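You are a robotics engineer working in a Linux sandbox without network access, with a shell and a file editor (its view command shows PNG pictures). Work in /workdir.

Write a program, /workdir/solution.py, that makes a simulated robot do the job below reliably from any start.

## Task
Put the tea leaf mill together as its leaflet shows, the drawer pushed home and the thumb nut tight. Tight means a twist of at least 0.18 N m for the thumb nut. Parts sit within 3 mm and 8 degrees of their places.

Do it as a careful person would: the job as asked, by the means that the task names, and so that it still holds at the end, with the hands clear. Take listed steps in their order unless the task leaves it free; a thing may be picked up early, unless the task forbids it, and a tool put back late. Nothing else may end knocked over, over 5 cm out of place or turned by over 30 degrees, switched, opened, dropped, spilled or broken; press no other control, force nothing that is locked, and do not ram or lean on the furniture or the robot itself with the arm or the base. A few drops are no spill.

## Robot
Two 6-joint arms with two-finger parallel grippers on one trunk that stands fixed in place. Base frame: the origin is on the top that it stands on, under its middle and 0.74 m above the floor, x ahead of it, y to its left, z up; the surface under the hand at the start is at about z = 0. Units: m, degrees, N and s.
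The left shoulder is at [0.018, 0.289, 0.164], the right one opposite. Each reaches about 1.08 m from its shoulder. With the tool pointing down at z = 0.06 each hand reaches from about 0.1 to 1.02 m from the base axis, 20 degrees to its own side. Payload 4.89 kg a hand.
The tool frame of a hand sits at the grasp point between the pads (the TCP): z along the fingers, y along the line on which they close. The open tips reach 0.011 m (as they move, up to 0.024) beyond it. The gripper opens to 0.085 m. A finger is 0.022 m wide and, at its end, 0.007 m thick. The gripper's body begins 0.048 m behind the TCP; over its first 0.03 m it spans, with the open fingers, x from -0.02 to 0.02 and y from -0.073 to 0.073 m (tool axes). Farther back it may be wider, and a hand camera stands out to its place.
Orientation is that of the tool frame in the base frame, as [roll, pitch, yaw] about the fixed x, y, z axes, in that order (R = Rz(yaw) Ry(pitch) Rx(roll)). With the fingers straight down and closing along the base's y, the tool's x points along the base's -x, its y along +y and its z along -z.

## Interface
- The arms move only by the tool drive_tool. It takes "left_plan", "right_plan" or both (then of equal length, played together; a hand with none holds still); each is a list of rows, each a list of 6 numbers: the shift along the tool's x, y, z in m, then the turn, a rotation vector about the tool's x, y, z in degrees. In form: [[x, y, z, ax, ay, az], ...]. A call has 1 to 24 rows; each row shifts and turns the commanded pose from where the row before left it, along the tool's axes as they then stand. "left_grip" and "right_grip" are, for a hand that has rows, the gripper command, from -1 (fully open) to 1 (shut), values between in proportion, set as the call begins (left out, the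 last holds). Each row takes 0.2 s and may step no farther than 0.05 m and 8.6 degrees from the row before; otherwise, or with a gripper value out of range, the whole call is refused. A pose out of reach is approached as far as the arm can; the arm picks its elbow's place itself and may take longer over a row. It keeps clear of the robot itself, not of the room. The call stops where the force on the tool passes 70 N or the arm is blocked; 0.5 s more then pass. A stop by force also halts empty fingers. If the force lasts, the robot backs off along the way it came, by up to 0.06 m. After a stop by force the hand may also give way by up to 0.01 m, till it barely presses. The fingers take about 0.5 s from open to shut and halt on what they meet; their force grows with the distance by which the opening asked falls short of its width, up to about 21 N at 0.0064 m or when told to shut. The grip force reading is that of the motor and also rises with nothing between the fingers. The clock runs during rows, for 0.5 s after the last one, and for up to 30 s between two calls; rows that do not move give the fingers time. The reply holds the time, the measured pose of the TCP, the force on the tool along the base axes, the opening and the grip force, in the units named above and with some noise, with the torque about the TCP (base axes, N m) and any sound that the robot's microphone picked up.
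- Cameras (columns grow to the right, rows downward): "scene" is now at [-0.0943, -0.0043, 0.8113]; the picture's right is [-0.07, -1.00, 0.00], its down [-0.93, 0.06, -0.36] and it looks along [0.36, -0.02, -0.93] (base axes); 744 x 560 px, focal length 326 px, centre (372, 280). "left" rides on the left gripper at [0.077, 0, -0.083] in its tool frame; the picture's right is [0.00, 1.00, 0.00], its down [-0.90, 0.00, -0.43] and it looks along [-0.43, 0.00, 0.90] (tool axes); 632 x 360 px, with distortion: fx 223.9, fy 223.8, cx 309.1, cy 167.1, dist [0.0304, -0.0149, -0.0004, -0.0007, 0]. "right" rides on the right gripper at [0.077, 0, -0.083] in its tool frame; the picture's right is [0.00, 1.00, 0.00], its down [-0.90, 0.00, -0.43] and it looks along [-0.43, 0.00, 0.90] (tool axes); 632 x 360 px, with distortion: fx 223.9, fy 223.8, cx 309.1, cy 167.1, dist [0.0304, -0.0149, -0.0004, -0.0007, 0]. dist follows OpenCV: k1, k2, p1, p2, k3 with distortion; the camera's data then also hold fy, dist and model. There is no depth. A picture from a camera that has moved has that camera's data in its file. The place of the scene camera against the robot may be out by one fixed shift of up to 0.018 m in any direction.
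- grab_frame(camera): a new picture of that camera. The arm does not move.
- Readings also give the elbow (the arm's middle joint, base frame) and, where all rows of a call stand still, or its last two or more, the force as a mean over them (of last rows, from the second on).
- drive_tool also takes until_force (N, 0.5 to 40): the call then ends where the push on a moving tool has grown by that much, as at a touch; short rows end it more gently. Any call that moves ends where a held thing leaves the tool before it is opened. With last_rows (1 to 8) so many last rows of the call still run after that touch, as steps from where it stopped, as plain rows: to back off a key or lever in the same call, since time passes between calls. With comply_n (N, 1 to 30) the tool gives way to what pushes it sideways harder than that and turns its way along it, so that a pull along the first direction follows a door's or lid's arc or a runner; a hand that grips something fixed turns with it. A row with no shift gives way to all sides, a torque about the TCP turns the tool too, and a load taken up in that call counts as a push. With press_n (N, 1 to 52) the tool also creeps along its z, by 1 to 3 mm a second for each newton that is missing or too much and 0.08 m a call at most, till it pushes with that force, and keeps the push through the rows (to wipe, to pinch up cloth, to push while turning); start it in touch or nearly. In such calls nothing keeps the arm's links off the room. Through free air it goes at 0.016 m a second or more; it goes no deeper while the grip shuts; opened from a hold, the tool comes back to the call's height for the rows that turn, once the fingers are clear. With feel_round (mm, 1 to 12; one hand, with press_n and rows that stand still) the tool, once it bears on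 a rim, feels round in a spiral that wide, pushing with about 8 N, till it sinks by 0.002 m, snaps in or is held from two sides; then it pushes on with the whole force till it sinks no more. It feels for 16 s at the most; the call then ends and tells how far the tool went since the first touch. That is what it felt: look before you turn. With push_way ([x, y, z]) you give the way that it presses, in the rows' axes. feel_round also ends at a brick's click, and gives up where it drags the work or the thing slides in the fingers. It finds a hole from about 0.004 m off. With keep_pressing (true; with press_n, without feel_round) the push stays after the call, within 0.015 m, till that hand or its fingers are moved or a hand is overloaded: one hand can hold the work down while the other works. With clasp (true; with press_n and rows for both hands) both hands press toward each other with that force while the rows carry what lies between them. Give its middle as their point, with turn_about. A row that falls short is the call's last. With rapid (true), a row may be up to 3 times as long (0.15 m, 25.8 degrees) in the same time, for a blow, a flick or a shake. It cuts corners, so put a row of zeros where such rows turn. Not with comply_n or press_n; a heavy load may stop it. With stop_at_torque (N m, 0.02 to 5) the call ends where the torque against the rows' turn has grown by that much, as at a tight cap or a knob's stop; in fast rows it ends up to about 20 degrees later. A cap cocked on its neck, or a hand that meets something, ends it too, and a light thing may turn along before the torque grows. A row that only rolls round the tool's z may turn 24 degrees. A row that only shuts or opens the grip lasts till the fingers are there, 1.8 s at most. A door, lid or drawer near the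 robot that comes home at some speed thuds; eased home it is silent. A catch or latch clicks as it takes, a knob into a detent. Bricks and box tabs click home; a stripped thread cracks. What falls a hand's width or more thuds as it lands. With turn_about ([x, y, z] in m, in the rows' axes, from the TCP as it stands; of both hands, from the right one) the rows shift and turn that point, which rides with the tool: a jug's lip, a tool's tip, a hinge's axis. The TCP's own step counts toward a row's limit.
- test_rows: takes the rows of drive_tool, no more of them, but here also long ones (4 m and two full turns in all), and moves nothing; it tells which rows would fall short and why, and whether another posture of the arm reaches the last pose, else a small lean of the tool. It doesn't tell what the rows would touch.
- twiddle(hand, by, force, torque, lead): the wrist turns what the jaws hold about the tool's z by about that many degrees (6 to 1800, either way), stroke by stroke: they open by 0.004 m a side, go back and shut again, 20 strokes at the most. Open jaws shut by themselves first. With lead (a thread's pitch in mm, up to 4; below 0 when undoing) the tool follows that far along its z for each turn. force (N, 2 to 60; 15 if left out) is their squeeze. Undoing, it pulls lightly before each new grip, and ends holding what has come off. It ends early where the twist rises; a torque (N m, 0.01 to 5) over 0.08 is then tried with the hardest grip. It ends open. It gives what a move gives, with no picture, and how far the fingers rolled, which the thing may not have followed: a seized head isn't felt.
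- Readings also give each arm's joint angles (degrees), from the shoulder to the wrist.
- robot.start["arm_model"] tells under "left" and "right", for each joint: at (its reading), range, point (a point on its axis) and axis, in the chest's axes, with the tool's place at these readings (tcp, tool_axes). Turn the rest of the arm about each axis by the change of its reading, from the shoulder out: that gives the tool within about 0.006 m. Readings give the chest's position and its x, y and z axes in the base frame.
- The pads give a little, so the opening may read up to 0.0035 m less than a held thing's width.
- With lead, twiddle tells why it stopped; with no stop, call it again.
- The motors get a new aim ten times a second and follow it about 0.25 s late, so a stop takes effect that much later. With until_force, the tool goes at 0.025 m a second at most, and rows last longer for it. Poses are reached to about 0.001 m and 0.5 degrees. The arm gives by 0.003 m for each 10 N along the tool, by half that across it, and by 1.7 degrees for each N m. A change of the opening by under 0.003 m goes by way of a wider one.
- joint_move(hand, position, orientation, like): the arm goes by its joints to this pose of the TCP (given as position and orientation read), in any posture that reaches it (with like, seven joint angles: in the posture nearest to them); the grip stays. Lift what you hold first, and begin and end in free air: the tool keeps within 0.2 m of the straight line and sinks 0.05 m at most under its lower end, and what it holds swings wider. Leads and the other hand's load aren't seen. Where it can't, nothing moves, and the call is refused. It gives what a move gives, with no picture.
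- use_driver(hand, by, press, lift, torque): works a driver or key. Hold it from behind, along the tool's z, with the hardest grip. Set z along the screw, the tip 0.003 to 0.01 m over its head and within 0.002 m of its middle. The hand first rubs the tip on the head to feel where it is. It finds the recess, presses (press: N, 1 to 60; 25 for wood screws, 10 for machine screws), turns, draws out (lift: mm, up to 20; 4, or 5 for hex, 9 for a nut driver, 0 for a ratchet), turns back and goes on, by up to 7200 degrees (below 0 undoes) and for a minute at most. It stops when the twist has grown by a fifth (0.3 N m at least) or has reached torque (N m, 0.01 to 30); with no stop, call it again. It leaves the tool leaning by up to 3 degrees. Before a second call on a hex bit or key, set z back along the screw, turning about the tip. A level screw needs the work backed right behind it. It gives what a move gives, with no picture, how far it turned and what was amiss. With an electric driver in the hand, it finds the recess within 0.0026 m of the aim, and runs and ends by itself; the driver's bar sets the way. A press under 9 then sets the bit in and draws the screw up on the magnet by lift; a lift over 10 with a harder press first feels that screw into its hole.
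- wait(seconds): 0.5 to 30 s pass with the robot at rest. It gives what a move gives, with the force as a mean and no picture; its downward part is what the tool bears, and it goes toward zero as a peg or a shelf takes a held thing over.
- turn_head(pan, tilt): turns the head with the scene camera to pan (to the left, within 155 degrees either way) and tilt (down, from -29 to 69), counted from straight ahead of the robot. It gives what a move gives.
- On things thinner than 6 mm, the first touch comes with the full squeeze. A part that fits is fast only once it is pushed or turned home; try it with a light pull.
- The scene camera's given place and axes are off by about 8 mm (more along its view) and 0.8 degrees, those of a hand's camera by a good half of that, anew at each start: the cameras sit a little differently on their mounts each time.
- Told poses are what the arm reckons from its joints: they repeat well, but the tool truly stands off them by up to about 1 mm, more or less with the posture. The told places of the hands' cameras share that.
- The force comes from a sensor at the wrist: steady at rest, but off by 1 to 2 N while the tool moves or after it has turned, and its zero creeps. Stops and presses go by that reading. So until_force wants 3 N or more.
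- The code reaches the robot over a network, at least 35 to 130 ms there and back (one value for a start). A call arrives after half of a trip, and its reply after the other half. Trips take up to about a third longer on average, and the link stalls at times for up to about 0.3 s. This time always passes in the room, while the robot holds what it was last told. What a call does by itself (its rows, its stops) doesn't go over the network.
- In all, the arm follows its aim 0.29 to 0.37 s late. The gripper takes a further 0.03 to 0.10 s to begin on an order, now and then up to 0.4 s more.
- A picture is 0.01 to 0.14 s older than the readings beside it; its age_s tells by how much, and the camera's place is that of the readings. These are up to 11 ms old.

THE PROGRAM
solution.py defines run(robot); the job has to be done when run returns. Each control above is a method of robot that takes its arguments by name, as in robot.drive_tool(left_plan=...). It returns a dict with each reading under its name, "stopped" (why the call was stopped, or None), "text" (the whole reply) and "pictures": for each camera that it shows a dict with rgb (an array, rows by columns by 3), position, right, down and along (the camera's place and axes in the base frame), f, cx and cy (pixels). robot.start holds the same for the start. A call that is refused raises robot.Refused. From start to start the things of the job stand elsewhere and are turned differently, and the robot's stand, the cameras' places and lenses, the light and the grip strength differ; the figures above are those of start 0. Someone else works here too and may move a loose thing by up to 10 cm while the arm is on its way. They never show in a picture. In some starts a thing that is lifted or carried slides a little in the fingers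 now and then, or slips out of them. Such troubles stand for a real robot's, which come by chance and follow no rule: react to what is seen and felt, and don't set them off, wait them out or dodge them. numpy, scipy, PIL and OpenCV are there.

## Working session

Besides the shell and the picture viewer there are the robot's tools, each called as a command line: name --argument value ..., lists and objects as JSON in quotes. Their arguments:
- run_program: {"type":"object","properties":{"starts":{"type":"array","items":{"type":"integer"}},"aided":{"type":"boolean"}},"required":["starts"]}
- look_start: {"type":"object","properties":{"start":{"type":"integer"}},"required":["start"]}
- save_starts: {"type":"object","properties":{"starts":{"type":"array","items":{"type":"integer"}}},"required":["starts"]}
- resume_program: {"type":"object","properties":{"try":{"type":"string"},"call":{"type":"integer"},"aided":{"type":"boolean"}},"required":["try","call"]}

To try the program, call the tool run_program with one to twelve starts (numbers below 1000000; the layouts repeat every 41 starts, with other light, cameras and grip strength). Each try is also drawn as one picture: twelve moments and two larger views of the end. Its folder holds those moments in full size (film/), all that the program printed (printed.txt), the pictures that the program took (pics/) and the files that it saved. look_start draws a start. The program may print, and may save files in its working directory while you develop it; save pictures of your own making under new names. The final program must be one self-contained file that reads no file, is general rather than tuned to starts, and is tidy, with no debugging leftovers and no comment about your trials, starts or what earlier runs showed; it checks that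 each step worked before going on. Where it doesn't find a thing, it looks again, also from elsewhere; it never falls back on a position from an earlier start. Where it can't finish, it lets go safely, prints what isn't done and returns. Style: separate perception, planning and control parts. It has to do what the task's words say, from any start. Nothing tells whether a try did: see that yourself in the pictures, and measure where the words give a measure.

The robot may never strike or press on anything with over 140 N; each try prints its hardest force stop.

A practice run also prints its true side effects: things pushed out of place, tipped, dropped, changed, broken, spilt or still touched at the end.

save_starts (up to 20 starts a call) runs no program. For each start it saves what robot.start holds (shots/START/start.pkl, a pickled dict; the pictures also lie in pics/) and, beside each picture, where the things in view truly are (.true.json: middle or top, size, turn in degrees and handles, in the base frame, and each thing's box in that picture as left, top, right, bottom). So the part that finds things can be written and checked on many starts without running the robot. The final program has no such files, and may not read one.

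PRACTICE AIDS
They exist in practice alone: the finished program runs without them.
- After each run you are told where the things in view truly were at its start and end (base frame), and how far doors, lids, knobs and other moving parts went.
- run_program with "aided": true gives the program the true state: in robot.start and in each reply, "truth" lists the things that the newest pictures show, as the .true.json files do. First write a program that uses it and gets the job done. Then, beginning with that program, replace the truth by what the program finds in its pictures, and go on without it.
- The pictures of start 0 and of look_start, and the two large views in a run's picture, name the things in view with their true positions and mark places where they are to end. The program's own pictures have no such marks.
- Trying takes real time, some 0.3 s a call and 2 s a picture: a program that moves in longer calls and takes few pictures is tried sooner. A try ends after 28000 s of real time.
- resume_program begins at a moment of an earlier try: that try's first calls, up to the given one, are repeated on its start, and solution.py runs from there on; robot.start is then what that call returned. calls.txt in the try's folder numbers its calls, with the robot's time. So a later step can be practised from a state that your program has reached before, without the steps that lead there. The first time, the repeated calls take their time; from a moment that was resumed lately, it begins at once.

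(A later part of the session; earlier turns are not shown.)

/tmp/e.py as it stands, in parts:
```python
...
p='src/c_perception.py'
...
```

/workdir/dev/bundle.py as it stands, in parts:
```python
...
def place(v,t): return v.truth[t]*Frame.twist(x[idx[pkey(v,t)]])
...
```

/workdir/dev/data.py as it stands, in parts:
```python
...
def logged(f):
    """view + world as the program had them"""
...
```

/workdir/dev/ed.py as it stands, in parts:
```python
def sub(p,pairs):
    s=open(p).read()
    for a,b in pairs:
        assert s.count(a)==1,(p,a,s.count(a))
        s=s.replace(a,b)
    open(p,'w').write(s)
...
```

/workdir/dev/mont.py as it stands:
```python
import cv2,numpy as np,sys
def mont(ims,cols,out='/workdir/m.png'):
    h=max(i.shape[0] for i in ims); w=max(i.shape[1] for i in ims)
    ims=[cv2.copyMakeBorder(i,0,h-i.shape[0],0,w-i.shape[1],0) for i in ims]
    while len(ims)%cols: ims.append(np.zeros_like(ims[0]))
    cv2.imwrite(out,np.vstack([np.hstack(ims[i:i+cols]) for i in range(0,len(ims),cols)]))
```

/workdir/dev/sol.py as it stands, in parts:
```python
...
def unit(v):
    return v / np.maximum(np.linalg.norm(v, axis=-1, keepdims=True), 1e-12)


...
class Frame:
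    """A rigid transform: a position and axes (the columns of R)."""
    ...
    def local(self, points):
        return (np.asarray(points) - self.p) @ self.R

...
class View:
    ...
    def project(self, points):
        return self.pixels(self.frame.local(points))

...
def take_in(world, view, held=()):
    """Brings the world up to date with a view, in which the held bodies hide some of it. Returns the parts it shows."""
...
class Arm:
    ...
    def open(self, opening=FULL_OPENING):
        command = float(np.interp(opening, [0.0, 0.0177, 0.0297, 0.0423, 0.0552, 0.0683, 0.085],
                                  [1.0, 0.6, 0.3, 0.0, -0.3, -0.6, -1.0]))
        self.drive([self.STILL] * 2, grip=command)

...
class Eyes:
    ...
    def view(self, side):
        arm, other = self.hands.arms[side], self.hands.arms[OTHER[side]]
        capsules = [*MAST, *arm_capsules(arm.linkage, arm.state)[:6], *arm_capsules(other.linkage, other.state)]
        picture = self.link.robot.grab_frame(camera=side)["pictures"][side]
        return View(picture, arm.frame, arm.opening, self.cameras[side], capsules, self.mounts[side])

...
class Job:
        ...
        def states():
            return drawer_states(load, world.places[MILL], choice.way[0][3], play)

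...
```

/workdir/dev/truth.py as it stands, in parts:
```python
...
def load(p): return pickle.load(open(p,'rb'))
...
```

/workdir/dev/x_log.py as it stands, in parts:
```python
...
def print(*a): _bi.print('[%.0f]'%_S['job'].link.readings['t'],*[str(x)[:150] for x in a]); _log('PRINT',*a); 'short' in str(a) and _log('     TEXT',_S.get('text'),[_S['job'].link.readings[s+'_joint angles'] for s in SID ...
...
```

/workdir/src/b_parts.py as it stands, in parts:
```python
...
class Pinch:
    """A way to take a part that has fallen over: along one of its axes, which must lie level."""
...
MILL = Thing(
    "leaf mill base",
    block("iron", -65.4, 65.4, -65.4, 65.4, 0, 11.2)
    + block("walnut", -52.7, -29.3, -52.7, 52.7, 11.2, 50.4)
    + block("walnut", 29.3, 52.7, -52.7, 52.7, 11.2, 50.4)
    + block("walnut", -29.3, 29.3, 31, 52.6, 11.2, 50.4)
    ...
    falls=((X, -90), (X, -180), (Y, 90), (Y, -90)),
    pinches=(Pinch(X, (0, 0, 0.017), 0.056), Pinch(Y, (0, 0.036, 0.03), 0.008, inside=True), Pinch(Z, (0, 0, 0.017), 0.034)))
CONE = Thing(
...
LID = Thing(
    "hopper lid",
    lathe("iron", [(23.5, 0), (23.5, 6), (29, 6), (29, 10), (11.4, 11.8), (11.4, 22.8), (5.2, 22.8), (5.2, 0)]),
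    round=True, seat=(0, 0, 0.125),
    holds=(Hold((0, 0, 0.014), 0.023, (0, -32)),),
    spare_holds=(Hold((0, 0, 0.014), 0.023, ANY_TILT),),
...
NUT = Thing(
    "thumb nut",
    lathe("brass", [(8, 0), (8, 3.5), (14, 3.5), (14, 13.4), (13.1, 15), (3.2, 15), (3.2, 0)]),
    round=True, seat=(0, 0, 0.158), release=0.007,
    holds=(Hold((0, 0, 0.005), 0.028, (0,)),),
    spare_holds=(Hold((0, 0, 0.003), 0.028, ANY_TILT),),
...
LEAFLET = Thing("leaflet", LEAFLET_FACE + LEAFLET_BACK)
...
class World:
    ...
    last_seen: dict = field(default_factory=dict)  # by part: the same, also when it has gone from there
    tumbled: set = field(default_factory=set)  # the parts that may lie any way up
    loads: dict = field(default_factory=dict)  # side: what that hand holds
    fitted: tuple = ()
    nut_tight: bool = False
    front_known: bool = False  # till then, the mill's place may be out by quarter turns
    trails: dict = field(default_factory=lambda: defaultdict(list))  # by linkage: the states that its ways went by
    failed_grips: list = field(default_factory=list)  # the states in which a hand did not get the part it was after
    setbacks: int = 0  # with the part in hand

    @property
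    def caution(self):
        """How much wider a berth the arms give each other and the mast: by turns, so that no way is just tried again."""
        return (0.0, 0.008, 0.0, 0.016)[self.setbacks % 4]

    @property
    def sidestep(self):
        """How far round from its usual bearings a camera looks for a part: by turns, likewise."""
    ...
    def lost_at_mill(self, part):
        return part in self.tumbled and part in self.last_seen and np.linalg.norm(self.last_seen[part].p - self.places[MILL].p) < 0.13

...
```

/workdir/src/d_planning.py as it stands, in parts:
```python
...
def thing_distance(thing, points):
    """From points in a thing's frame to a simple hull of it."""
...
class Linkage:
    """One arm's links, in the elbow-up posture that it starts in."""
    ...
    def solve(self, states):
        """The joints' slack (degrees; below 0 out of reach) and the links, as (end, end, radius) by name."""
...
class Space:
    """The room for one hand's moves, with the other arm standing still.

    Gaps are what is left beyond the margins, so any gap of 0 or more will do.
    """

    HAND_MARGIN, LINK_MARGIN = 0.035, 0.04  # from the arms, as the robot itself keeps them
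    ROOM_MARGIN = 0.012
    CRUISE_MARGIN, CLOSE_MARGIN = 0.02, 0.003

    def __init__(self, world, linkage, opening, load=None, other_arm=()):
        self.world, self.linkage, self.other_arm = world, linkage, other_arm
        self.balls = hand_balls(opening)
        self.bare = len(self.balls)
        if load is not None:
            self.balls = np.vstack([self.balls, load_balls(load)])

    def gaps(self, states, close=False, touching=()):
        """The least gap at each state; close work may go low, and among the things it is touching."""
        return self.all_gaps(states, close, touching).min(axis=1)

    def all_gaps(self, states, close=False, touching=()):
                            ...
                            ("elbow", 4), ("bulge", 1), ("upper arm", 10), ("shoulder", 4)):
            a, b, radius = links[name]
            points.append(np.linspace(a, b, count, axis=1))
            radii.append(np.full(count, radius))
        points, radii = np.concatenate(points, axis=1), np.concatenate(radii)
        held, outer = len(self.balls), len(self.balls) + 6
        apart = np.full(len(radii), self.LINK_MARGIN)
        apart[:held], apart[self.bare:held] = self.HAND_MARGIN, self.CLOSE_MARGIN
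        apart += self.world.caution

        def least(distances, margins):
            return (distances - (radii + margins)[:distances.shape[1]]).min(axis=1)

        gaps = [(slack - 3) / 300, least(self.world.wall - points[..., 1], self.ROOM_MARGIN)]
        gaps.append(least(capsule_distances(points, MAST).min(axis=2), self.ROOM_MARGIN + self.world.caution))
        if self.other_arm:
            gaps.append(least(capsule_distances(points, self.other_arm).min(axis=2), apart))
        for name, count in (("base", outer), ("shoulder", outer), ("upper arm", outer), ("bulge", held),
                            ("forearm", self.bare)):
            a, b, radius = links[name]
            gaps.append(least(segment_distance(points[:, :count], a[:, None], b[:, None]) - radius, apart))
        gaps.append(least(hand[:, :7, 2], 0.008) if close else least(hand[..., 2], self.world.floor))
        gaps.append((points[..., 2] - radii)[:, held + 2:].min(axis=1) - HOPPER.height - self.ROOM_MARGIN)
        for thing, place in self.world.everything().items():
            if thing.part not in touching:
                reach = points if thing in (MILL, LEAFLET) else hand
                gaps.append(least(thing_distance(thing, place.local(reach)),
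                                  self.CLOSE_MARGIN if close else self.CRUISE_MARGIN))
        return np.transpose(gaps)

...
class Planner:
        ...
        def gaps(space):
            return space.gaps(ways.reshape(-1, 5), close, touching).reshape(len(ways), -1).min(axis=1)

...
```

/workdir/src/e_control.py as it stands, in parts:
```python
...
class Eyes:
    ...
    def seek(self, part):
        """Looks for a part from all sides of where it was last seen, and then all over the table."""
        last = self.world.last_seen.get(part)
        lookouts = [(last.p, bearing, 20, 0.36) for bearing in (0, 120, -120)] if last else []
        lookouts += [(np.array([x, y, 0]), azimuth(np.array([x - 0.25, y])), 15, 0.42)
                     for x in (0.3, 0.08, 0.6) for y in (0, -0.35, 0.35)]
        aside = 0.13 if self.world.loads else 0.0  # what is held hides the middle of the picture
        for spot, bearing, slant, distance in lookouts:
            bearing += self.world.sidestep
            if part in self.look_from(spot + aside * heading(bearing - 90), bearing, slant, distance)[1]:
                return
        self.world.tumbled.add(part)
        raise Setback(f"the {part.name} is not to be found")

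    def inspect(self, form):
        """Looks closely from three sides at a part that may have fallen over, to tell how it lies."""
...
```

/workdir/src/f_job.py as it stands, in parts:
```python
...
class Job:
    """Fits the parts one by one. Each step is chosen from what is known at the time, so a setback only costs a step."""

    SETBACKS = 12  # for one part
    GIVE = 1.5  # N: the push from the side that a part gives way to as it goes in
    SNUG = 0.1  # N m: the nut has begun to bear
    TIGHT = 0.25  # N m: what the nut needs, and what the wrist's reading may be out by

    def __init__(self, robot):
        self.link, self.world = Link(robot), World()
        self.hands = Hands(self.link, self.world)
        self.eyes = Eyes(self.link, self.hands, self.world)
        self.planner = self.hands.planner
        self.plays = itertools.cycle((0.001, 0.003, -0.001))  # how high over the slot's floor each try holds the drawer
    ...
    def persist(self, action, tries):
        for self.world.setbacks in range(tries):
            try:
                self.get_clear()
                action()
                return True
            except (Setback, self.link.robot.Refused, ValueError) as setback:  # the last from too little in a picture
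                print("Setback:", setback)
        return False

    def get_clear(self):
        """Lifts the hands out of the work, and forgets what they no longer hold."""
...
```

View /workdir/runs/043_start65/film.png

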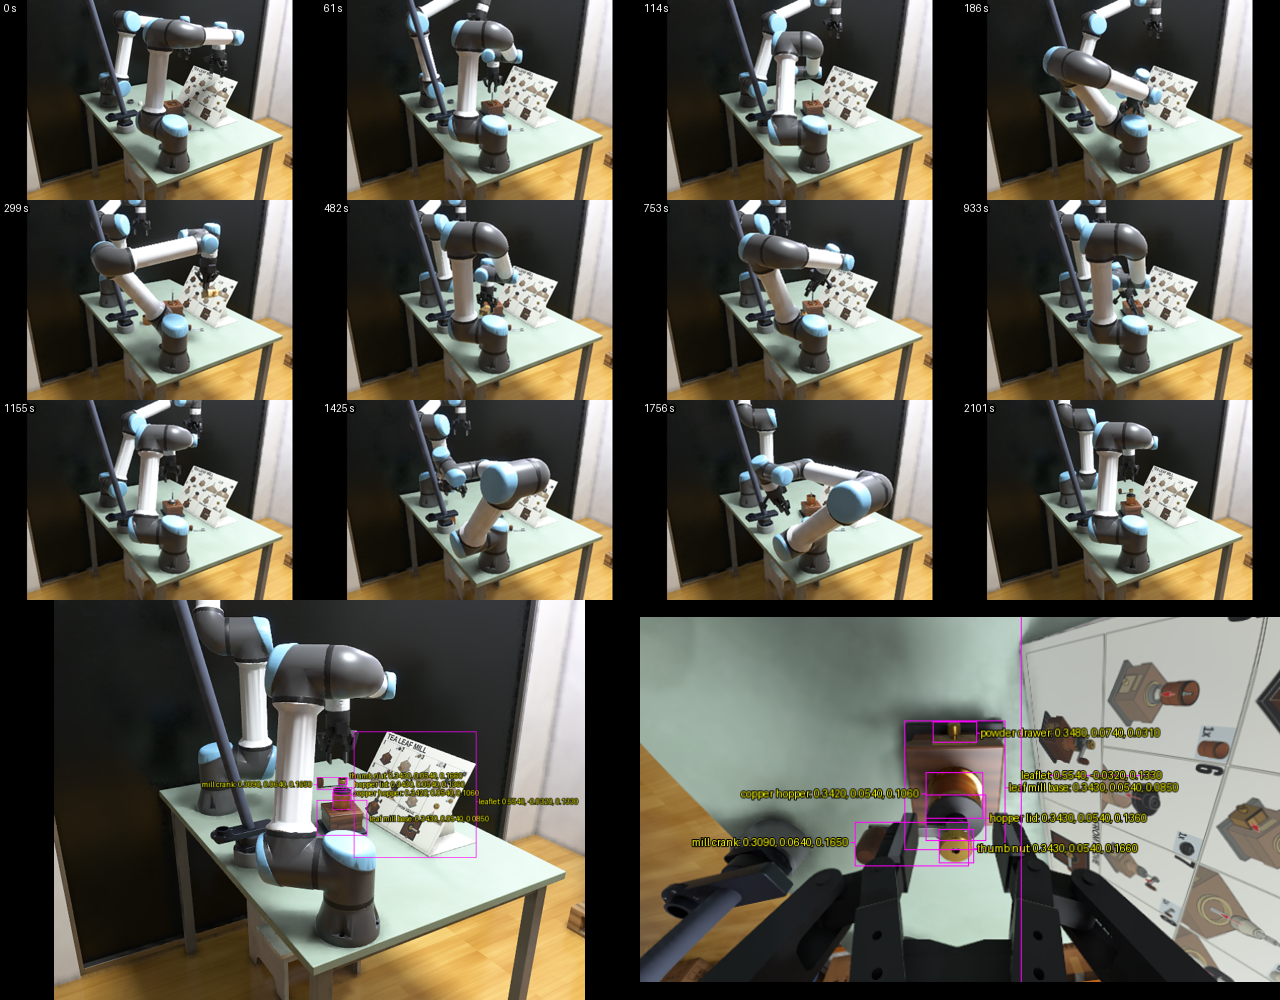

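```bash
cd /workdir; grep -E "^  #(639|681|727|770|771|772) " runs/043_start65/log.txt | cut -c1-420; cat > dev/t_x.py <<'E'
from data import *
import pickle
f=open('/workdir/runs/043_start65/states.pkl','rb'); head=pickle.load(f)
while True:
    n,s=pickle.load(f)
    if n>=638: break
L=Linkage(head['arm_model']['right'],np.array(head['chest']))
P={k:Frame(*p) for k,p in s['places'].items()}
print({k:(p.p.round(3).tolist(),round(p.yaw)) for k,p in P.items()}, s['fitted'])
K=s['known']; 
for st in ([83.2, 77.0, 35.0, 30.0, -64.6],[74.8, 65.7, 28.8, 15.0, -64.6],[80.4, 74.1, 34.6, 30.1, -64.8]):
    st=np.array(st)*[1e-3,1e-3,1e-3,1,1]
    sl,links=L.solve(st[None])
    print('state',st)
    for name,(a,b,r) in links.items():
        pts=np.linspace(a[0],b[0],40)
        dm=thing_distance(MILL,P['leaf mill base'].local(pts))-r; dl=thing_distance(LEAFLET,P['leaflet'].local(pts))-r
        print('  %-10s'%name,a[0].round(3),b[0].round(3),'mill %.3f at %.2f leaflet %.3f table %.3f'%(dm.min(),dm.argmin()/39,dl.min(),pts[:,2].min()-r))
E
cd dev; OMP_NUM_THREADS=1 python3 t_x.py; grep -l "forearm\|leant" ../runs/03[2-9]*/log.txt ../runs/04*/log.txt
```

```text
  #639 t1236.9 drive_tool r 12 rows {'until_force': 5.0} [83.2, 77.0, 35.0, 30.0, -64.6] F [0.9, 0.0, -0.3] M [-0.03, 0.09, -0.05] o 0.0823 stopped in row 10 (right hand): the arm was blocked (forearm on something outside); the commanded pose is now the measured one {'the right forearm leant on something, up to 61 N': '', 'hardest press of base, trunk or arm so far': '50 N', 'stops so far': 1, 'stopped in row 10 (rig
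  #681 t1306.5 drive_tool r 11 rows {'until_force': 5.0} [74.8, 65.7, 28.8, 15.0, -64.6] F [-0.1, -0.1, 0.0] M [0.0, 0.0, -0.03] o 0.0823 stopped in row 11 (right hand): the arm was blocked (forearm on something outside); the commanded pose is now the measured one {'the right forearm leant on something, up to 41 N': '', 'hardest press of base, trunk or arm so far': '50 N', 'stops so far': 2, 'stopped in row 11 (right
  #727 t1386.2 drive_tool r 12 rows {'until_force': 5.0} [80.4, 74.1, 34.6, 30.1, -64.8] F [0.0, -0.3, -0.4] M [-0.02, 0.04, -0.02] o 0.0823 stopped in row 12 (right hand): the arm was blocked (forearm on something outside); the commanded pose is now the measured one {'the right forearm leant on something, up to 77 N': '', 'hardest press of base, trunk or arm so far': '67 N', 'stops so far': 3, 'stopped in row 12 (ri
  #770 picture v132 right
  #771 t1462.6 drive_tool r 11 rows {'until_force': 5.0} [73.6, 65.7, 28.3, 14.8, -64.9] F [-0.2, 0.3, -0.3] M [-0.05, 0.04, 0.06] o 0.0823  {'the right forearm leant on something, up to 31 N': '', 'hardest press of base, trunk or arm so far': '67 N', 'stops so far': 3}
  #772 t1464.1 drive_tool r 3 rows {'right_grip': 1.0} [73.7, 65.3, 28.5, 14.8, -65.2] F [-0.3, 0.4, 3.3] M [0.01, 0.07, -0.03] o 0.0581  {'the right forearm leant on something, up to 27 N': '', 'hardest press of base, trunk or arm so far': '67 N', 'stops so far': 3}
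{'leaflet': ([0.472, -0.029, 0.0], 0), 'mill crank': ([0.389, -0.227, 0.0], 156), 'leaf mill base': ([0.359, 0.055, 0.0], 164), 'hopper lid': ([0.097, -0.274, 0.0], 2), 'thumb nut': ([0.336, -0.107, 0.0], 93), ('copper hopper', 0, 180): ([0.063, 0.063, 0.0], -4)} ['powder drawer', 'burr cone', 'burr ring']
state [  0.083   0.077   0.035  30.    -64.6  ]
  base       [ 0.06 -0.42  0.  ] [ 0.06  -0.42   0.184] mill 0.419 at 0.00 leaflet 0.340 table -0.063
  shoulder   [ 0.027 -0.4    0.164] [-0.075 -0.338  0.164] mill 0.441 at 0.00 leaflet 0.431 table 0.104
  upper arm  [-0.058 -0.348  0.164] [ 0.089 -0.107  0.481] mill 0.387 at 0.87 leaflet 0.494 table 0.113
  bulge      [ 0.064 -0.148  0.427] [ 0.067 -0.143  0.434] mill 0.363 at 1.00 leaflet 0.475 table 0.352
  elbow      [ 0.081 -0.101  0.481] [ 0.191 -0.169  0.481] mill 0.360 at 1.00 leaflet 0.404 table 0.424
  forearm    [ 0.201 -0.175  0.481] [0.356 0.08  0.227] mill 0.021 at 1.00 leaflet 0.158 table 0.187
  wrist      [0.373 0.069 0.227] [0.248 0.146 0.227] mill 0.018 at 0.03 leaflet 0.142 table 0.186
  knuckle    [0.245 0.142 0.236] [0.275 0.19  0.13 ] mill 0.056 at 1.00 leaflet 0.186 table 0.089
  hand       [0.288 0.195 0.147] [0.171 0.128 0.083] mill 0.059 at 0.23 leaflet 0.182 table 0.042
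state [  0.075   0.066   0.029  15.    -64.6  ]
  base       [ 0.06 -0.42  0.  ] [ 0.06  -0.42   0.184] mill 0.419 at 0.00 leaflet 0.340 table -0.063
  shoulder   [ 0.029 -0.398  0.164] [-0.068 -0.327  0.164] mill 0.437 at 0.26 leaflet 0.428 table 0.104
  upper arm  [-0.052 -0.339  0.164] [ 0.096 -0.134  0.505] mill 0.399 at 0.51 leaflet 0.491 table 0.113
  bulge      [ 0.071 -0.169  0.447] [ 0.074 -0.165  0.454] mill 0.381 at 0.00 leaflet 0.478 table 0.372
  elbow      [ 0.088 -0.128  0.505] [ 0.193 -0.203  0.505] mill 0.396 at 0.87 leaflet 0.413 table 0.448
  forearm    [ 0.202 -0.21   0.505] [0.358 0.006 0.218] mill 0.026 at 1.00 leaflet 0.152 table 0.178
  wrist      [ 0.375 -0.006  0.218] [0.255 0.08  0.218] mill 0.020 at 0.33 leaflet 0.137 table 0.177
  knuckle    [0.252 0.076 0.226] [0.289 0.127 0.124] mill 0.016 at 1.00 leaflet 0.171 table 0.083
  hand       [0.303 0.127 0.141] [0.173 0.092 0.077] mill 0.023 at 0.10 leaflet 0.165 table 0.036
state [  0.08    0.074   0.035  30.1   -64.8  ]
  base       [ 0.06 -0.42  0.  ] [ 0.06  -0.42   0.184] mill 0.419 at 0.00 leaflet 0.340 table -0.063
  shoulder   [ 0.027 -0.4    0.164] [-0.075 -0.338  0.164] mill 0.441 at 0.00 leaflet 0.431 table 0.104
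  upper arm  [-0.058 -0.348  0.164] [ 0.088 -0.108  0.482] mill 0.388 at 0.87 leaflet 0.494 table 0.113
  bulge      [ 0.063 -0.148  0.428] [ 0.066 -0.144  0.435] mill 0.365 at 1.00 leaflet 0.476 table 0.353
  elbow      [ 0.079 -0.102  0.482] [ 0.19  -0.169  0.482] mill 0.361 at 1.00 leaflet 0.406 table 0.425
  forearm    [ 0.2   -0.176  0.482] [0.354 0.078 0.226] mill 0.019 at 1.00 leaflet 0.160 table 0.186
  wrist      [0.371 0.067 0.226] [0.245 0.144 0.226] mill 0.016 at 0.03 leaflet 0.144 table 0.185
  knuckle    [0.243 0.14  0.235] [0.272 0.188 0.129] mill 0.056 at 1.00 leaflet 0.188 table 0.088
  hand       [0.286 0.193 0.146] [0.168 0.125 0.082] mill 0.058 at 0.21 leaflet 0.184 table 0.041
../runs/039_start1/log.txt
../runs/043_start65/log.txt
```

```bash
cd /workdir; grep -n -B3 "forearm\|leant" runs/039_start1/log.txt | head -20 | cut -c1-500; grep -l "hardest press of base" runs/0[34]*/log.txt; grep -h "hardest press of base" runs/0[34]*/log.txt | grep -o "hardest press of base, trunk or arm so far': '[0-9]* N" | sort | uniq -c; grep -l "leant\|blocked" runs/0[0-3]*/log.txt runs/0[0-3]*/printed.txt 2>/dev/null
```

```text
143-  #107 t183.1 drive_tool r 8 rows {'until_force': 5.0} [142.7, 98.0, 74.0, -75.0, -32.1] F [-0.3, -0.3, 0.0] M [0.04, -0.03, -0.03] o 0.0722  
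144-  #108 picture v028 right
145-     shown: lid c0.79 s0.80 v0.8 e[0.3, -1.1] | ring c0.98 s0.76 v1.0 e[-0.6, -1.0] ; missing []
146:  #109 t186.3 drive_tool r 11 rows {'until_force': 5.0} [137.7, 122.8, 32.3, -75.0, -32.2] F [0.2, 0.1, -0.5] M [0.02, 0.03, 0.0] o 0.0722  {'the right forearm leant on something, up to 17 N': ''}
147:  #110 t188.1 drive_tool r 3 rows {'right_grip': 1.0} [137.2, 122.7, 32.2, -75.0, -31.9] F [0.0, 0.1, -0.3] M [0.05, 0.03, -0.01] o 0.0474  {'the right forearm leant on something, up to 6 N': ''}
runs/043_start65/log.txt
     46 hardest press of base, trunk or arm so far': '50 N
    210 hardest press of base, trunk or arm so far': '67 N
runs/039_start1/log.txt
runs/005_start0/printed.txt
runs/007_start0/printed.txt
```

```bash
cd /workdir; tail -22 dev/mock.py; grep -h "end; calls" runs/04[0-2]*/log.txt | awk '{print $4,$6,$8,$11}' | sort -k3 -n | tail -36 | tr '\n' ';'
```

```text
    g=getattr(cls,name)
    def h(self,*a,**k): f(self,*a,**k); return g(self,*a,**k)
    setattr(cls,name,h)
def _take(self,c,l):
    R.want=(l.form,l.hold.width,l.taken)
    if R.seed and l.part is R.when: R.when=None; R.shove(R.what)
    if c.side=='left' or not l.for_fitting or c.way[0][2]<.2 or c.rest[3]*LINKS[OTHER[c.side]].side<-10 and abs(c.rest-self.hands.arms[OTHER[c.side]].state).max()>.01: R.ev.append('%s:%s%s%s%s'%(nm(l.form),c.side[0],'' if l.for_fitting else ' relay t%d'%c.way[0][4],' low' if c.way[0][2]<.2 else '',' rest%d'%c.rest[3] if c.rest[3]*LINKS[OTHER[c.side]].side<-10 else ''))
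def _turn(self,c): R.want=(MILL,.007,None); R.ev.append('turn %s %d'%(c.side[0],c.way[-1][3]-c.way[0][3]))
wrapm(Job,'take',_take); wrapm(Job,'turn_mill',_turn)
wrapm(Eyes,'seek',lambda s,t:R.ev.append('seek '+t.name.split()[-1]))
_m=load('/workdir/shots/0/start.pkl'); LINKS={h:Linkage(_m['arm_model'][h],np.array(_m['chest position'])) for h in SIDES}
Job.SETBACKS=5
def one(n,seed,falls=False):
    global R
    R=Robot(n,seed); R.want=None; R.when=STEPS[R.rng.integers(7)] if R.rng.random()<.5 else DRAWER; R.what=MILL if R.rng.random()<.6 else R.when; t0=time.process_time()
    R.faller=STEPS[(n+seed)%7] if falls else None
    try: sol.run(R)
    except Exception: R.ev.append(traceback.format_exc()[-900:])
    print(n,'t%.0f c%d cpu%.0f/%.0f'%(R.t,R.calls,time.process_time()-t0,R.cpu),' | '.join(k if len(g)==1 else '%s x%d'%(k,len(g)) for k,g in((k,list(g)) for k,g in itertools.groupby(R.ev))),flush=True)
if __name__=='__main__':
    seed=int(sys.argv[1].rstrip('f'))
    for n in (range(sys.argv[2]=='odd',40,2) if sys.argv[2] in('odd','even') else map(int,sys.argv[2:])): one(n,seed,sys.argv[1][-1]=='f')
307 75 1029 145;313 60 1049 70;328 77 1070 140;273 55 1084 66;309 61 1111 61;304 60 1122 100;302 59 1144 83;289 60 1215 85;276 54 1246 91;310 61 1247 74;302 58 1249 81;324 65 1265 102;303 61 1268 98;348 71 1275 91;276 57 1295 78;316 65 1300 64;318 65 1310 79;328 66 1397 144;342 62 1431 66;454 95 1482 108;348 71 1518 94;376 63 1571 92;354 67 1574 79;421 86 1600 96;448 93 1674 151;419 78 1716 131;368 77 1792 140;417 87 1813 146;542 126 1825 226;422 87 1835 162;455 95 1983 218;499 99 2028 185;511 110 2100 178;595 142 2174 284;477 102 2289 184;696 155 2966 238;
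```

```bash
cd /workdir; cat > dev/t_x.py <<'E'
from data import *
import pickle
def at(run,call):
    f=open('/workdir/runs/%s/states.pkl'%run,'rb'); head=pickle.load(f)
    while True:
        n,s=pickle.load(f)
        if n>=call: return head,s
for run,call,st in (('039_start1',108,[137.7,122.8,32.3,-75,-32.2]),('043_start65',638,[83.2, 77.0, 35.0, 30.0, -64.6]),('043_start65',680,[74.8, 65.7, 28.8, 15.0, -64.6]),('043_start65',726,[80.4, 74.1, 34.6, 30.1, -64.8]),('043_start65',770,[73.6, 65.7, 28.3, 14.8, -64.9])):
    head,s=at(run,call)
    L=Linkage(head['arm_model']['right'],np.array(head['chest']))
    P={k:Frame(*p) for k,p in s['places'].items()}
    st=np.array(st)*[1e-3,1e-3,1e-3,1,1]
    sl,links=L.solve(st[None])
    print(run,call,'mill',P['leaf mill base'].p.round(3),s['known']['leaf mill base']['centre'],s['fitted'])
    for name in ('forearm','wrist','knuckle'):
        a,b,r=links[name]; pts=np.linspace(a[0],b[0],40)
        dm=thing_distance(MILL,P['leaf mill base'].local(pts))-r; dl=thing_distance(LEAFLET,P['leaflet'].local(pts))-r
        print('  %-10s'%name,a[0].round(3),b[0].round(3),'mill %.3f at %.2f leaflet %.3f at %.2f'%(dm.min(),dm.argmin()/39,dl.min(),dl.argmin()/39))
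    a,b,_=links['forearm']; ax=unit((b-a)[0]); inw=unit((links['wrist'][1]-links['wrist'][0])[0]); tip=np.r_[s['known']['leaf mill base']['centre'][:2],0.17]-b[0]
    print('  tip from wrist: along %.3f inward %.3f across %.3f'%(tip@ax,tip@inw,tip@np.cross(ax,inw)))
print(L.fore_offset,L.tool_offset,L.upper_offset)
E
cd dev; OMP_NUM_THREADS=1 python3 t_x.py
```

```text
039_start1 108 mill [ 0.201 -0.196  0.   ] [0.201, -0.196, 0.085] ['powder drawer', 'burr cone']
  forearm    [ 0.142 -0.281  0.557] [ 0.228 -0.148  0.198] mill 0.019 at 1.00 leaflet 0.268 at 1.00
  wrist      [ 0.244 -0.159  0.198] [ 0.121 -0.079  0.198] mill 0.018 at 0.10 leaflet 0.251 at 0.00
  knuckle    [ 0.116 -0.087  0.194] [0.176 0.006 0.241] mill 0.093 at 0.00 leaflet 0.339 at 1.00
  tip from wrist: along 0.004 inward -0.004 across -0.061
043_start65 638 mill [0.359 0.055 0.   ] [0.357, 0.056, 0.085] ['powder drawer', 'burr cone', 'burr ring']
  forearm    [ 0.201 -0.175  0.481] [0.356 0.08  0.227] mill 0.021 at 1.00 leaflet 0.158 at 1.00
  wrist      [0.373 0.069 0.227] [0.248 0.146 0.227] mill 0.018 at 0.03 leaflet 0.142 at 0.00
  knuckle    [0.245 0.142 0.236] [0.275 0.19  0.13 ] mill 0.056 at 1.00 leaflet 0.186 at 1.00
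  tip from wrist: along 0.022 inward -0.013 across -0.056
043_start65 680 mill [0.359 0.055 0.   ] [0.353, 0.053, 0.085] ['powder drawer', 'burr cone', 'burr ring']
  forearm    [ 0.202 -0.21   0.505] [0.358 0.006 0.218] mill 0.026 at 1.00 leaflet 0.152 at 1.00
  wrist      [ 0.375 -0.006  0.218] [0.255 0.08  0.218] mill 0.020 at 0.33 leaflet 0.137 at 0.00
  knuckle    [0.252 0.076 0.226] [0.289 0.127 0.124] mill 0.016 at 1.00 leaflet 0.171 at 1.00
  tip from wrist: along 0.059 inward 0.032 across -0.007
043_start65 726 mill [0.359 0.055 0.   ] [0.351, 0.056, 0.085] ['powder drawer', 'burr cone', 'burr ring']
  forearm    [ 0.2   -0.176  0.482] [0.354 0.078 0.226] mill 0.019 at 1.00 leaflet 0.160 at 1.00
  wrist      [0.371 0.067 0.226] [0.245 0.144 0.226] mill 0.016 at 0.03 leaflet 0.144 at 0.00
  knuckle    [0.243 0.14  0.235] [0.272 0.188 0.129] mill 0.056 at 1.00 leaflet 0.188 at 1.00
  tip from wrist: along 0.021 inward -0.009 across -0.055
043_start65 770 mill [0.346 0.051 0.   ] [0.343, 0.051, 0.085] ['powder drawer', 'burr cone', 'burr ring']
  forearm    [ 0.203 -0.21   0.505] [0.358 0.005 0.217] mill 0.024 at 1.00 leaflet 0.152 at 1.00
  wrist      [ 0.374 -0.006  0.217] [0.255 0.08  0.217] mill 0.013 at 0.38 leaflet 0.137 at 0.00
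  knuckle    [0.252 0.075 0.225] [0.289 0.126 0.122] mill 0.008 at 1.00 leaflet 0.170 at 1.00
  tip from wrist: along 0.053 inward 0.039 across -0.011
0.006998576228611201 0.1339275762195453 0.138053793863117
```

```bash
cd /workdir; cat > dev/e1.py <<'E'
from ed import *
sub('/workdir/src/b_parts.py',[
("pinches=(Pinch(X, (0, 0, 0.017), 0.056), Pinch(Y, (0, 0.036, 0.03), 0.008, inside=True), Pinch(Z, (0, 0, 0.017), 0.034)))",
 "pinches=(Pinch(X, (0, -0.012, 0.017), 0.056), Pinch(Y, (0, 0.036, 0.03), 0.008, inside=True),\n             Pinch(Z, (0, 0, 0.017), 0.034)))"),
('''    setbacks: int = 0  # with the part in hand
''','''    failed_searches: int = 0  # one after the other
    setbacks: int = 0  # with the part in hand
'''),
])
sub('/workdir/src/d_planning.py',[
('''    CRUISE_MARGIN, CLOSE_MARGIN = 0.02, 0.003
''','''    CRUISE_MARGIN, CLOSE_MARGIN = 0.02, 0.003
    FOREARM_BULK = 0.025  # how much thicker than its tube the forearm is taken to be, against the room
'''),
('''        apart += self.world.caution
''','''        apart += self.world.caution
        bulk = np.zeros(len(radii))
        bulk[outer + 4:outer + 14] = self.FOREARM_BULK
'''),
("least(self.world.wall - points[..., 1], self.ROOM_MARGIN)]","least(self.world.wall - points[..., 1], bulk + self.ROOM_MARGIN)]"),
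("        gaps.append((points[..., 2] - radii)[:, held + 2:]","        gaps.append((points[..., 2] - radii - bulk)[:, held + 2:]"),
("                                  self.CLOSE_MARGIN if close else self.CRUISE_MARGIN))","                                  bulk + (self.CLOSE_MARGIN if close else self.CRUISE_MARGIN)))"),
])
sub('/workdir/src/e_control.py',[
('''bearing, slant, distance)[1]:
                return
        self.world.tumbled.add(part)
''','''bearing, slant, distance)[1]:
                self.world.failed_searches = 0
                return
        self.world.failed_searches += 1
        self.world.tumbled.add(part)
'''),
])
sub('/workdir/src/f_job.py',[
('''    SETBACKS = 12  # for one part
''','''    SETBACKS = 12  # for one part
    SEARCHES = 4  # of the whole table, before a part counts as gone
'''),
('''                print("Setback:", setback)
''','''                print("Setback:", setback)
            if self.world.failed_searches >= self.SEARCHES:
                break
'''),
])
E
cd dev; python3 e1.py; cd ..; python3 dev/build.py; sed -n 20,62p dev/mock.py; export OMP_NUM_THREADS=1; cd dev; (timeout 420 python3 mock.py 0 even > ../mk_e.txt 2>&1 &); timeout 420 python3 mock.py 0 odd > ../mk_o.txt 2>&1; sleep 5; cat ../mk_e.txt ../mk_o.txt | cut -c1-200
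```

```text
    def drive_tool(s,**k):
        s.cpu=max(s.cpu,time.process_time()-s.last)
        h='left' if 'left_plan' in k else 'right'; F=s.frame(h); s.calls+=1
        for row in k[h+'_plan']:
            assert np.linalg.norm(row[:3])<=.05 and np.linalg.norm(row[3:])<=(24 if not any(row[:5]) else 8.6),row
            F=F*Frame(row[:3],Rotation.from_rotvec(row[3:],degrees=True).as_matrix())
        s.t+=.7+.2*len(k[h+'_plan']); s.r=dict(s.r); s.r[h+'_position']=F.p; s.r[h+'_orientation']=Rotation.from_matrix(F.R).as_euler('xyz',degrees=True); s.r['stopped']='torque' if 'stop_at_torque' in k else None
        if s.held and s.held[0]==h:
            t=s.held[1]
            if t is s.faller and F.p[2]>0.1:
                s.faller=None; s.held=None; s.r[h+'_opening']=0.0; s.r['stopped']='left the tool'; s.shove(t,t.forms[1+s.rng.integers(len(t.falls))])
            else: s.T[t]=F*s.held[2]
        if h+'_grip' in k:
            g=k[h+'_grip']; s.r[h+'_opening']=float(np.interp(-g,[-1,-.6,-.3,0,.3,.6,1],[0.0,0.0177,0.0297,0.0423,0.0552,0.0683,0.085]))
            if g==1 and s.want:
                f,w,taken=s.want; t=f.part; s.want=None; H=F.inverse()*s.T[t]*s.F[t].inner*f.inner.inverse()
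                s.held=(h,t,taken if s.F[t].round else H); s.F[t]=f; s.r[h+'_opening']=w
            elif g<1 and s.held:
                t=s.held[1]; s.held=None
                if s.T[t].lean>2: s.ev.append('LEAN %.0f'%s.T[t].lean)
                s.T[t]=Frame.upright(*s.T[t].p[:2],0,s.T[t].yaw); s.F[t]=s.F[t].settled
        s.last=time.process_time()
        return s.r
    def test_rows(s,**k): return {'text':''}
    def twiddle(s,**k): return {**s.r,'stopped':'torque asked'}
class V:
    def __init__(s,frame): s.frame=frame
    def table_bounds(s): return np.array([[-.09,-.55],[.73,R.wall-.02]])
def _view(self,side): return V(self.hands.arms[side].frame*Frame(CAMERA_IN_TOOL,np.array([[0,1,0],[-.9,0,-.43],[-.43,0,.9]]).T))
def _take_in(world,view,held=()):
    shown={}
    def inview(t,P): q=view.frame.local(P(t.shape.samples[0])); return np.mean((q[:,2]>0)&(abs(q[:,0]/q[:,2])<1.3)&(abs(q[:,1]/q[:,2]-.06)<.8))>.3
    for t in filter(world.loose,SEARCH_ORDER):
        f=R.F[t]
        if inview(f,R.T[t]): world.put(f,R.T[t]); shown[t]=Body(f.shape,R.T[t])
        elif world.form(t) and inview(world.form(t),world.places[world.form(t)]): world.forget(t)
    return shown
sol.Eyes.view=_view; sol.take_in=_take_in; sol.follow_load=lambda v,l,o:None; sol.calibrate=lambda w,v:Frame(); sol.slot_signs=lambda v,m:0; sol.front_of=lambda s:0
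sol.find_leaflet=lambda v:R.T[LEAFLET]; sol.seat_check=lambda v,w,p:0.0 if p in w.fitted else np.inf; sol.attitude=lambda w,p,v:(R.F[p],R.T[p]) if v else None
sol.print=lambda *a:R.ev.append('!'+' '.join(map(str,a)).replace('Setback: ',''))
def wrapm(cls,name,f):
    g=getattr(cls,name)
    def h(self,*a,**k): f(self,*a,**k); return g(self,*a,**k)
0 t307 c121 cpu8/2 drawer:r low rest-30
2 t326 c129 cpu6/1 turn r 0 | drawer:r low rest-30
4 t348 c138 cpu9/1 cone:r low rest-30 | crank:r relay t-32
6 t372 c139 cpu9/2 turn r 50 | drawer:r low rest-30 | nut:r relay t-32
8 t299 c116 cpu5/0 
10 t429 c159 cpu11/2 turn r 25 | drawer:r relay t-32 | lid:r relay t-50 | crank:l
12 t354 c136 cpu8/2 turn r 25 | nut:r relay t-50
14 t404 c147 cpu8/1 made-up copper hopper | turn r -25 | drawer:r relay t0 | crank:l low | nut:l
16 t375 c137 cpu7/1 turn r -50 | drawer:r relay t-32
18 t405 c147 cpu11/2 made-up copper hopper | turn r 25 | drawer:r relay t0 low | drawer:l
20 t334 c125 cpu6/1 drawer:l
22 t441 c161 cpu12/2 turn r -25 | drawer:l relay t-32 | ring:r relay t0
24 t389 c149 cpu9/1 turn r -50 | drawer:r relay t0 | ring:r rest-30
26 t373 c135 cpu6/1 drawer:r relay t0
28 t371 c138 cpu8/1 turn r -50 | nut:l low rest30
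30 t323 c123 cpu6/1 crank:l
32 t366 c141 cpu22/9 turn r -25 | drawer:l low | cone:r low rest-30
34 t366 c142 cpu11/2 turn r 0 | drawer:r low | crank:l low rest30 | nut:r relay t-32
36 t367 c141 cpu10/2 cone:r low rest-30 | crank:r relay t0 rest-29 | nut:r relay t-50 rest-29
38 t343 c127 cpu6/1 turn r 80
1 t366 c131 cpu7/1 drawer:l | nut:l low rest30
3 t397 c146 cpu11/4 turn r 25 | drawer:r relay t0 low | drawer:l
5 t307 c116 cpu5/1 drawer:r low
7 t338 c127 cpu6/1 made-up hopper lid | made-up thumb nut | turn r -50
9 t445 c163 cpu21/6 turn r -25 | drawer:l relay t-32 | nut:r relay t-50
11 t345 c126 cpu6/1 crank:l low
13 t363 c133 cpu7/1 turn r -50 | drawer:l
15 t411 c151 cpu42/13 turn r -25 | drawer:r relay t-32 | drawer:l | cone:r rest-30
17 t292 c114 cpu5/1 
19 t430 c158 cpu10/2 turn r 50 | drawer:r relay t0 | drawer:l | lid:r relay t-50
21 t361 c135 cpu7/2 made-up thumb nut | turn r -25 | drawer:r relay t0 | drawer:r low
23 t355 c134 cpu7/1 drawer:l | crank:r relay t0
25 t389 c147 cpu16/4 turn r 25 | drawer:r relay t-32 low rest-30
27 t379 c141 cpu8/1 drawer:r relay t0 | nut:r relay t-32
29 t387 c140 cpu7/1 made-up hopper lid | turn r 80 | nut:l
31 t371 c134 cpu8/1 turn r -25 | ring:l | nut:l
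33 t347 c134 cpu9/2 turn r -25 | nut:l low rest30
35 t380 c141 cpu8/1 turn r 25 | crank:l low
37 t391 c146 cpu11/2 turn r 25 | drawer:l relay t0 | ring:l
39 t374 c143 cpu8/1 turn r 25 | drawer:l | nut:r relay t-32
```

```bash
cd /workdir/dev; export OMP_NUM_THREADS=1; (timeout 280 python3 mock.py 1 even > ../mk_e.txt 2>&1 &); timeout 280 python3 mock.py 2f odd > ../mk_o.txt 2>&1; sleep 3; wc -l ../mk_e.txt ../mk_o.txt; grep -h "Not done\|Traceback\|Error" ../mk_e.txt ../mk_o.txt | cut -c1-420
```

```text
  17 ../mk_e.txt
  12 ../mk_o.txt
  29 total
11 t307 c114 cpu9/1 shove base | cone:r rest-30 | crank:l low | !the thumb nut cannot be reached where it seems to be | seek nut | !the thumb nut cannot be reached where it seems to be | seek nut | !the thumb nut cannot be reached where it seems to be | seek nut | !the thumb nut cannot be reached where it seems to be | seek nut | !the thumb nut cannot be reached where it seems to be | !Not done: thumb nut
```

```bash
cd /workdir; python3 dev/build.py final; wc solution.py; cat src/a_geometry.py | head -60; grep -n -i "start [0-9]\|trial\|debug\|truth\|open(\"\|pickle\|TODO\|earlier" solution.py; python3 -m pyflakes solution.py 2>&1 | head; awk 'length>130' solution.py | wc -l
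```

```text
  2400  14213 119919 solution.py
import itertools
from collections import defaultdict
from dataclasses import dataclass, field, replace
from functools import cache, cached_property

import cv2
import numpy as np
from scipy.sparse.csgraph import dijkstra
from scipy.spatial.transform import Rotation

# =============================================================================
# Geometry: frames and shapes
# =============================================================================

X, Y, Z = range(3)
AXES = np.eye(3)
UP = AXES[Z]


def first(options):
    """The first option that is not None, or None."""
    return next((option for option in options if option is not None), None)


def unit(v):
    return v / np.maximum(np.linalg.norm(v, axis=-1, keepdims=True), 1e-12)


def wrap(degrees):
    return (degrees + 180.0) % 360.0 - 180.0


def heading(degrees):
    """The level unit vector at this azimuth."""
    a = np.radians(degrees)
    return np.stack([np.cos(a), np.sin(a), np.zeros_like(a)], axis=-1)


def azimuth(v):
    return np.degrees(np.arctan2(v[..., 1], v[..., 0]))


def segment_distance(points, a, b):
    along = np.sum((points - a) * (b - a), axis=-1, keepdims=True) / np.sum((b - a) ** 2, axis=-1, keepdims=True)
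    return np.linalg.norm(points - a - np.clip(along, 0, 1) * (b - a), axis=-1)


def capsule_distances(points, capsules):
    """From each of the points to each of the capsules (end, end, radius), along a new last axis."""
    a, b, radii = map(np.array, zip(*capsules))
    span = np.sum((b - a) ** 2, axis=1)
    along = points @ (b - a).T - np.sum(a * (b - a), axis=1)
    share = np.clip(along / span, 0, 1)
    square = np.sum(points**2, axis=-1, keepdims=True) - 2 * points @ a.T + np.sum(a**2, axis=1)
    return np.sqrt(np.abs(square + share * (share * span - 2 * along))) - radii


def box_distance(points, low, high):
    out = np.maximum(np.asarray(low) - points, points - np.asarray(high))
    return np.linalg.norm(np.maximum(out, 0), axis=-1) + np.minimum(out.max(axis=-1), 0)
python3.13: No module named pyflakes
2
```

```bash
cd /workdir; cat mk_e.txt mk_o.txt | cut -c1-230; awk 'length>130' solution.py; cmp solution.py dev/sol.py && echo same
```

```text
0 t380 c145 cpu27/20 shove base | drawer:r low rest-30 | turn r 25
2 t327 c130 cpu7/1 turn r 0 | drawer:r low rest-30 | shove hopper | !the copper hopper has moved
4 t351 c140 cpu10/2 shove drawer | !the powder drawer has moved | cone:r low rest-30 | crank:r relay t-32
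6 t441 c161 cpu11/2 turn r 50 | shove base | drawer:r low rest-30 | !the leaf mill base has moved | drawer:l | nut:r relay t-32
8 t303 c119 cpu5/0 shove drawer | !the powder drawer has moved
10 t422 c156 cpu10/2 turn r 25 | shove base | drawer:r relay t-32 | lid:r relay t-50 | crank:l
12 t357 c138 cpu8/2 turn r 25 | shove crank | !the mill crank has moved | nut:r relay t-50
14 t411 c152 cpu9/1 made-up copper hopper | turn r -25 | shove base | drawer:r relay t0 | nut:r relay t-32
16 t377 c139 cpu8/1 turn r -50 | drawer:r relay t-32 | shove hopper | !the copper hopper has moved
18 t417 c153 cpu19/5 made-up copper hopper | turn r 25 | shove drawer | drawer:r relay t0 low | !the powder drawer has moved | drawer:r relay t-32 | drawer:l
20 t395 c145 cpu30/23 shove base | drawer:l | turn r 50
22 t417 c157 cpu30/18 turn r -25 | shove base | drawer:l relay t-32 | turn r -25
24 t398 c154 cpu10/1 turn r -50 | shove drawer | drawer:r relay t0 | !the powder drawer has moved | drawer:r relay t0 | ring:r rest-30
26 t397 c141 cpu8/1 shove base | drawer:r relay t0 | drawer:l
28 t355 c134 cpu9/1 turn r -50 | shove base | nut:l low rest30
30 t323 c123 cpu7/1 crank:l
32 t360 c140 cpu14/3 turn r -25 | drawer:l low | shove cone | cone:r low rest-30 | !the burr cone has moved
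1 t592 c206 cpu14/1 shove base | drawer:l | FALL hopper(X180) | !left the tool | seek hopper | hopper(X80):r relay t35 | hopper:r relay t35 | nut:l low rest30
3 t605 c216 cpu17/4 turn r 25 | shove base | drawer:r relay t0 low | turn r 0 | drawer:l | FALL crank(X90) | !left the tool | seek crank | crank(X90):r relay t-32 | crank:r relay t35
5 t622 c218 cpu20/4 shove base | drawer:r low | FALL drawer(X-180) | !left the tool | seek drawer | drawer(X-180):r relay t0 | drawer(X-80):l relay t-57 | drawer:r relay t-55 | lid:l low
7 t472 c175 cpu10/1 made-up hopper lid | made-up thumb nut | turn r -50 | shove cone | !the burr cone has moved | FALL ring(X90) | !left the tool | seek ring | ring:r relay t35
9 t571 c206 cpu25/7 turn r -25 | drawer:l relay t-32 | shove lid | !the hopper lid has moved | FALL lid(X144) | !left the tool | seek lid | lid(X44):r relay t35 | nut:r relay t-50
11 t307 c114 cpu9/1 shove base | cone:r rest-30 | crank:l low | !the thumb nut cannot be reached where it seems to be | seek nut | !the thumb nut cannot be reached where it seems to be | seek nut | !the thumb nut cannot be reached
13 t602 c211 cpu29/11 turn r -50 | shove drawer | drawer:l | !the powder drawer has moved | drawer:l | FALL cone(X180) | !left the tool | seek cone | cone(X90):r relay t35 | cone:r relay t27 low rest-30
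15 t583 c208 cpu27/13 turn r -25 | shove base | drawer:r relay t-32 | cone:r rest-30 | FALL hopper(X180) | !left the tool | seek hopper | hopper(X80):r relay t-65 | hopper:r relay t35
17 t420 c157 cpu8/1 shove drawer | !the powder drawer has moved | FALL crank(X-90) | !left the tool | seek crank | crank:r relay t27
19 t524 c197 cpu14/2 turn r 50 | shove base | drawer:r relay t0 | FALL drawer(X-90) | !left the tool | seek drawer | turn r -25 | drawer:r relay t35 low rest-30 | lid:r relay t-50
21 t630 c225 cpu30/7 made-up thumb nut | turn r -25 | drawer:r relay t0 | drawer:r low | FALL ring(X90) | !left the tool | seek ring | ring(X90):r relay t-32 rest-30 | ring:r relay t35 low rest-30
23 t538 c194 cpu12/1 shove base | drawer:l | !something is in the way | drawer:r relay t0 | drawer:l | FALL lid(X144) | !left the tool | seek lid | lid(X44):r relay t35 | crank:r relay t-32
        return part in self.tumbled and part in self.last_seen and np.linalg.norm(self.last_seen[part].p - self.places[MILL].p) < 0.13
    pulls = np.array([np.sum((view.project(body.place(points + move[:3] + np.cross(move[3:], points))) - pixels) * normals, axis=1)
same
```

```bash
cd /workdir; cat > dev/e1.py <<'E'
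from ed import *
sub('/workdir/src/b_parts.py',[
('''        return part in self.tumbled and part in self.last_seen and np.linalg.norm(self.last_seen[part].p - self.places[MILL].p) < 0.13
''','''        last = self.last_seen.get(part)
        return part in self.tumbled and last is not None and np.linalg.norm(last.p - self.places[MILL].p) < 0.13
''')])
sub('/workdir/src/c_perception.py',[
('''    pulls = np.array([np.sum((view.project(body.place(points + move[:3] + np.cross(move[3:], points))) - pixels) * normals, axis=1)
                      for move in moves])
''','''    moved = [view.project(body.place(points + move[:3] + np.cross(move[3:], points))) for move in moves]
    pulls = np.sum((np.array(moved) - pixels) * normals, axis=2)
''')])
p='/workdir/src/a_geometry.py'; s=open(p).read()
if not s.startswith('"""'):
    open(p,'w').write('''"""Puts the tea leaf mill together: drawer, burr cone, burr ring, hopper, lid, crank and thumb nut, in that order.

Perception fits the parts' shapes to the pictures of the hands' cameras, planning chooses grasps and clear ways,
control moves the arms by sight and touch, and the job checks each step before it goes on.
"""

'''+s)
E
cd dev; python3 e1.py; cd ..; python3 dev/build.py final; cp solution.py final_044.py; rm -rf src_044; cp -r src src_044
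cat > dev/t_x.py <<'E'
from data import *
import sol
for f in ('runs/042_start67/v012.pkl','runs/042_start42/v020.pkl'):
    v,W=logged('/workdir/'+f); r=sol.take_in(W,v); print({t.name:(round(b.support,2),b.place.p.round(3).tolist()) for t,b in r.items()})
W.tumbled.add(NUT); print(W.lost_at_mill(NUT),W.lost_at_mill(LID))
E
cd dev; OMP_NUM_THREADS=1 python3 t_x.py; OMP_NUM_THREADS=1 python3 mock.py 1 8; cd ..; python3 -c "import solution; print('imports')"; head -8 solution.py; tail -8 solution.py
```

```text
{'leaf mill base': (np.float64(0.87), [0.214, 0.074, -0.0]), 'thumb nut': (np.float64(0.82), [0.39, 0.03, -0.0])}
{'leaf mill base': (np.float64(0.81), [0.21, -0.137, -0.0]), 'hopper lid': (np.float64(0.82), [0.136, 0.041, -0.0]), 'mill crank': (np.float64(0.83), [0.305, -0.303, 0.0]), 'thumb nut': (np.float64(0.81), [0.259, -0.308, 0.0])}
False False
8 t303 c119 cpu5/0 shove drawer | !the powder drawer has moved
imports
"""Puts the tea leaf mill together: drawer, burr cone, burr ring, hopper, lid, crank and thumb nut, in that order.

Perception fits the parts' shapes to the pictures of the hands' cameras, planning chooses grasps and clear ways,
control moves the arms by sight and touch, and the job checks each step before it goes on.
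"""

import itertools
from collections import defaultdict


def run(robot):
    job = Job(robot)
    undone = job.do()
    if undone:
        job.persist(job.let_go, 3)
        print("Not done:", ", ".join(part.name for part in undone))
```

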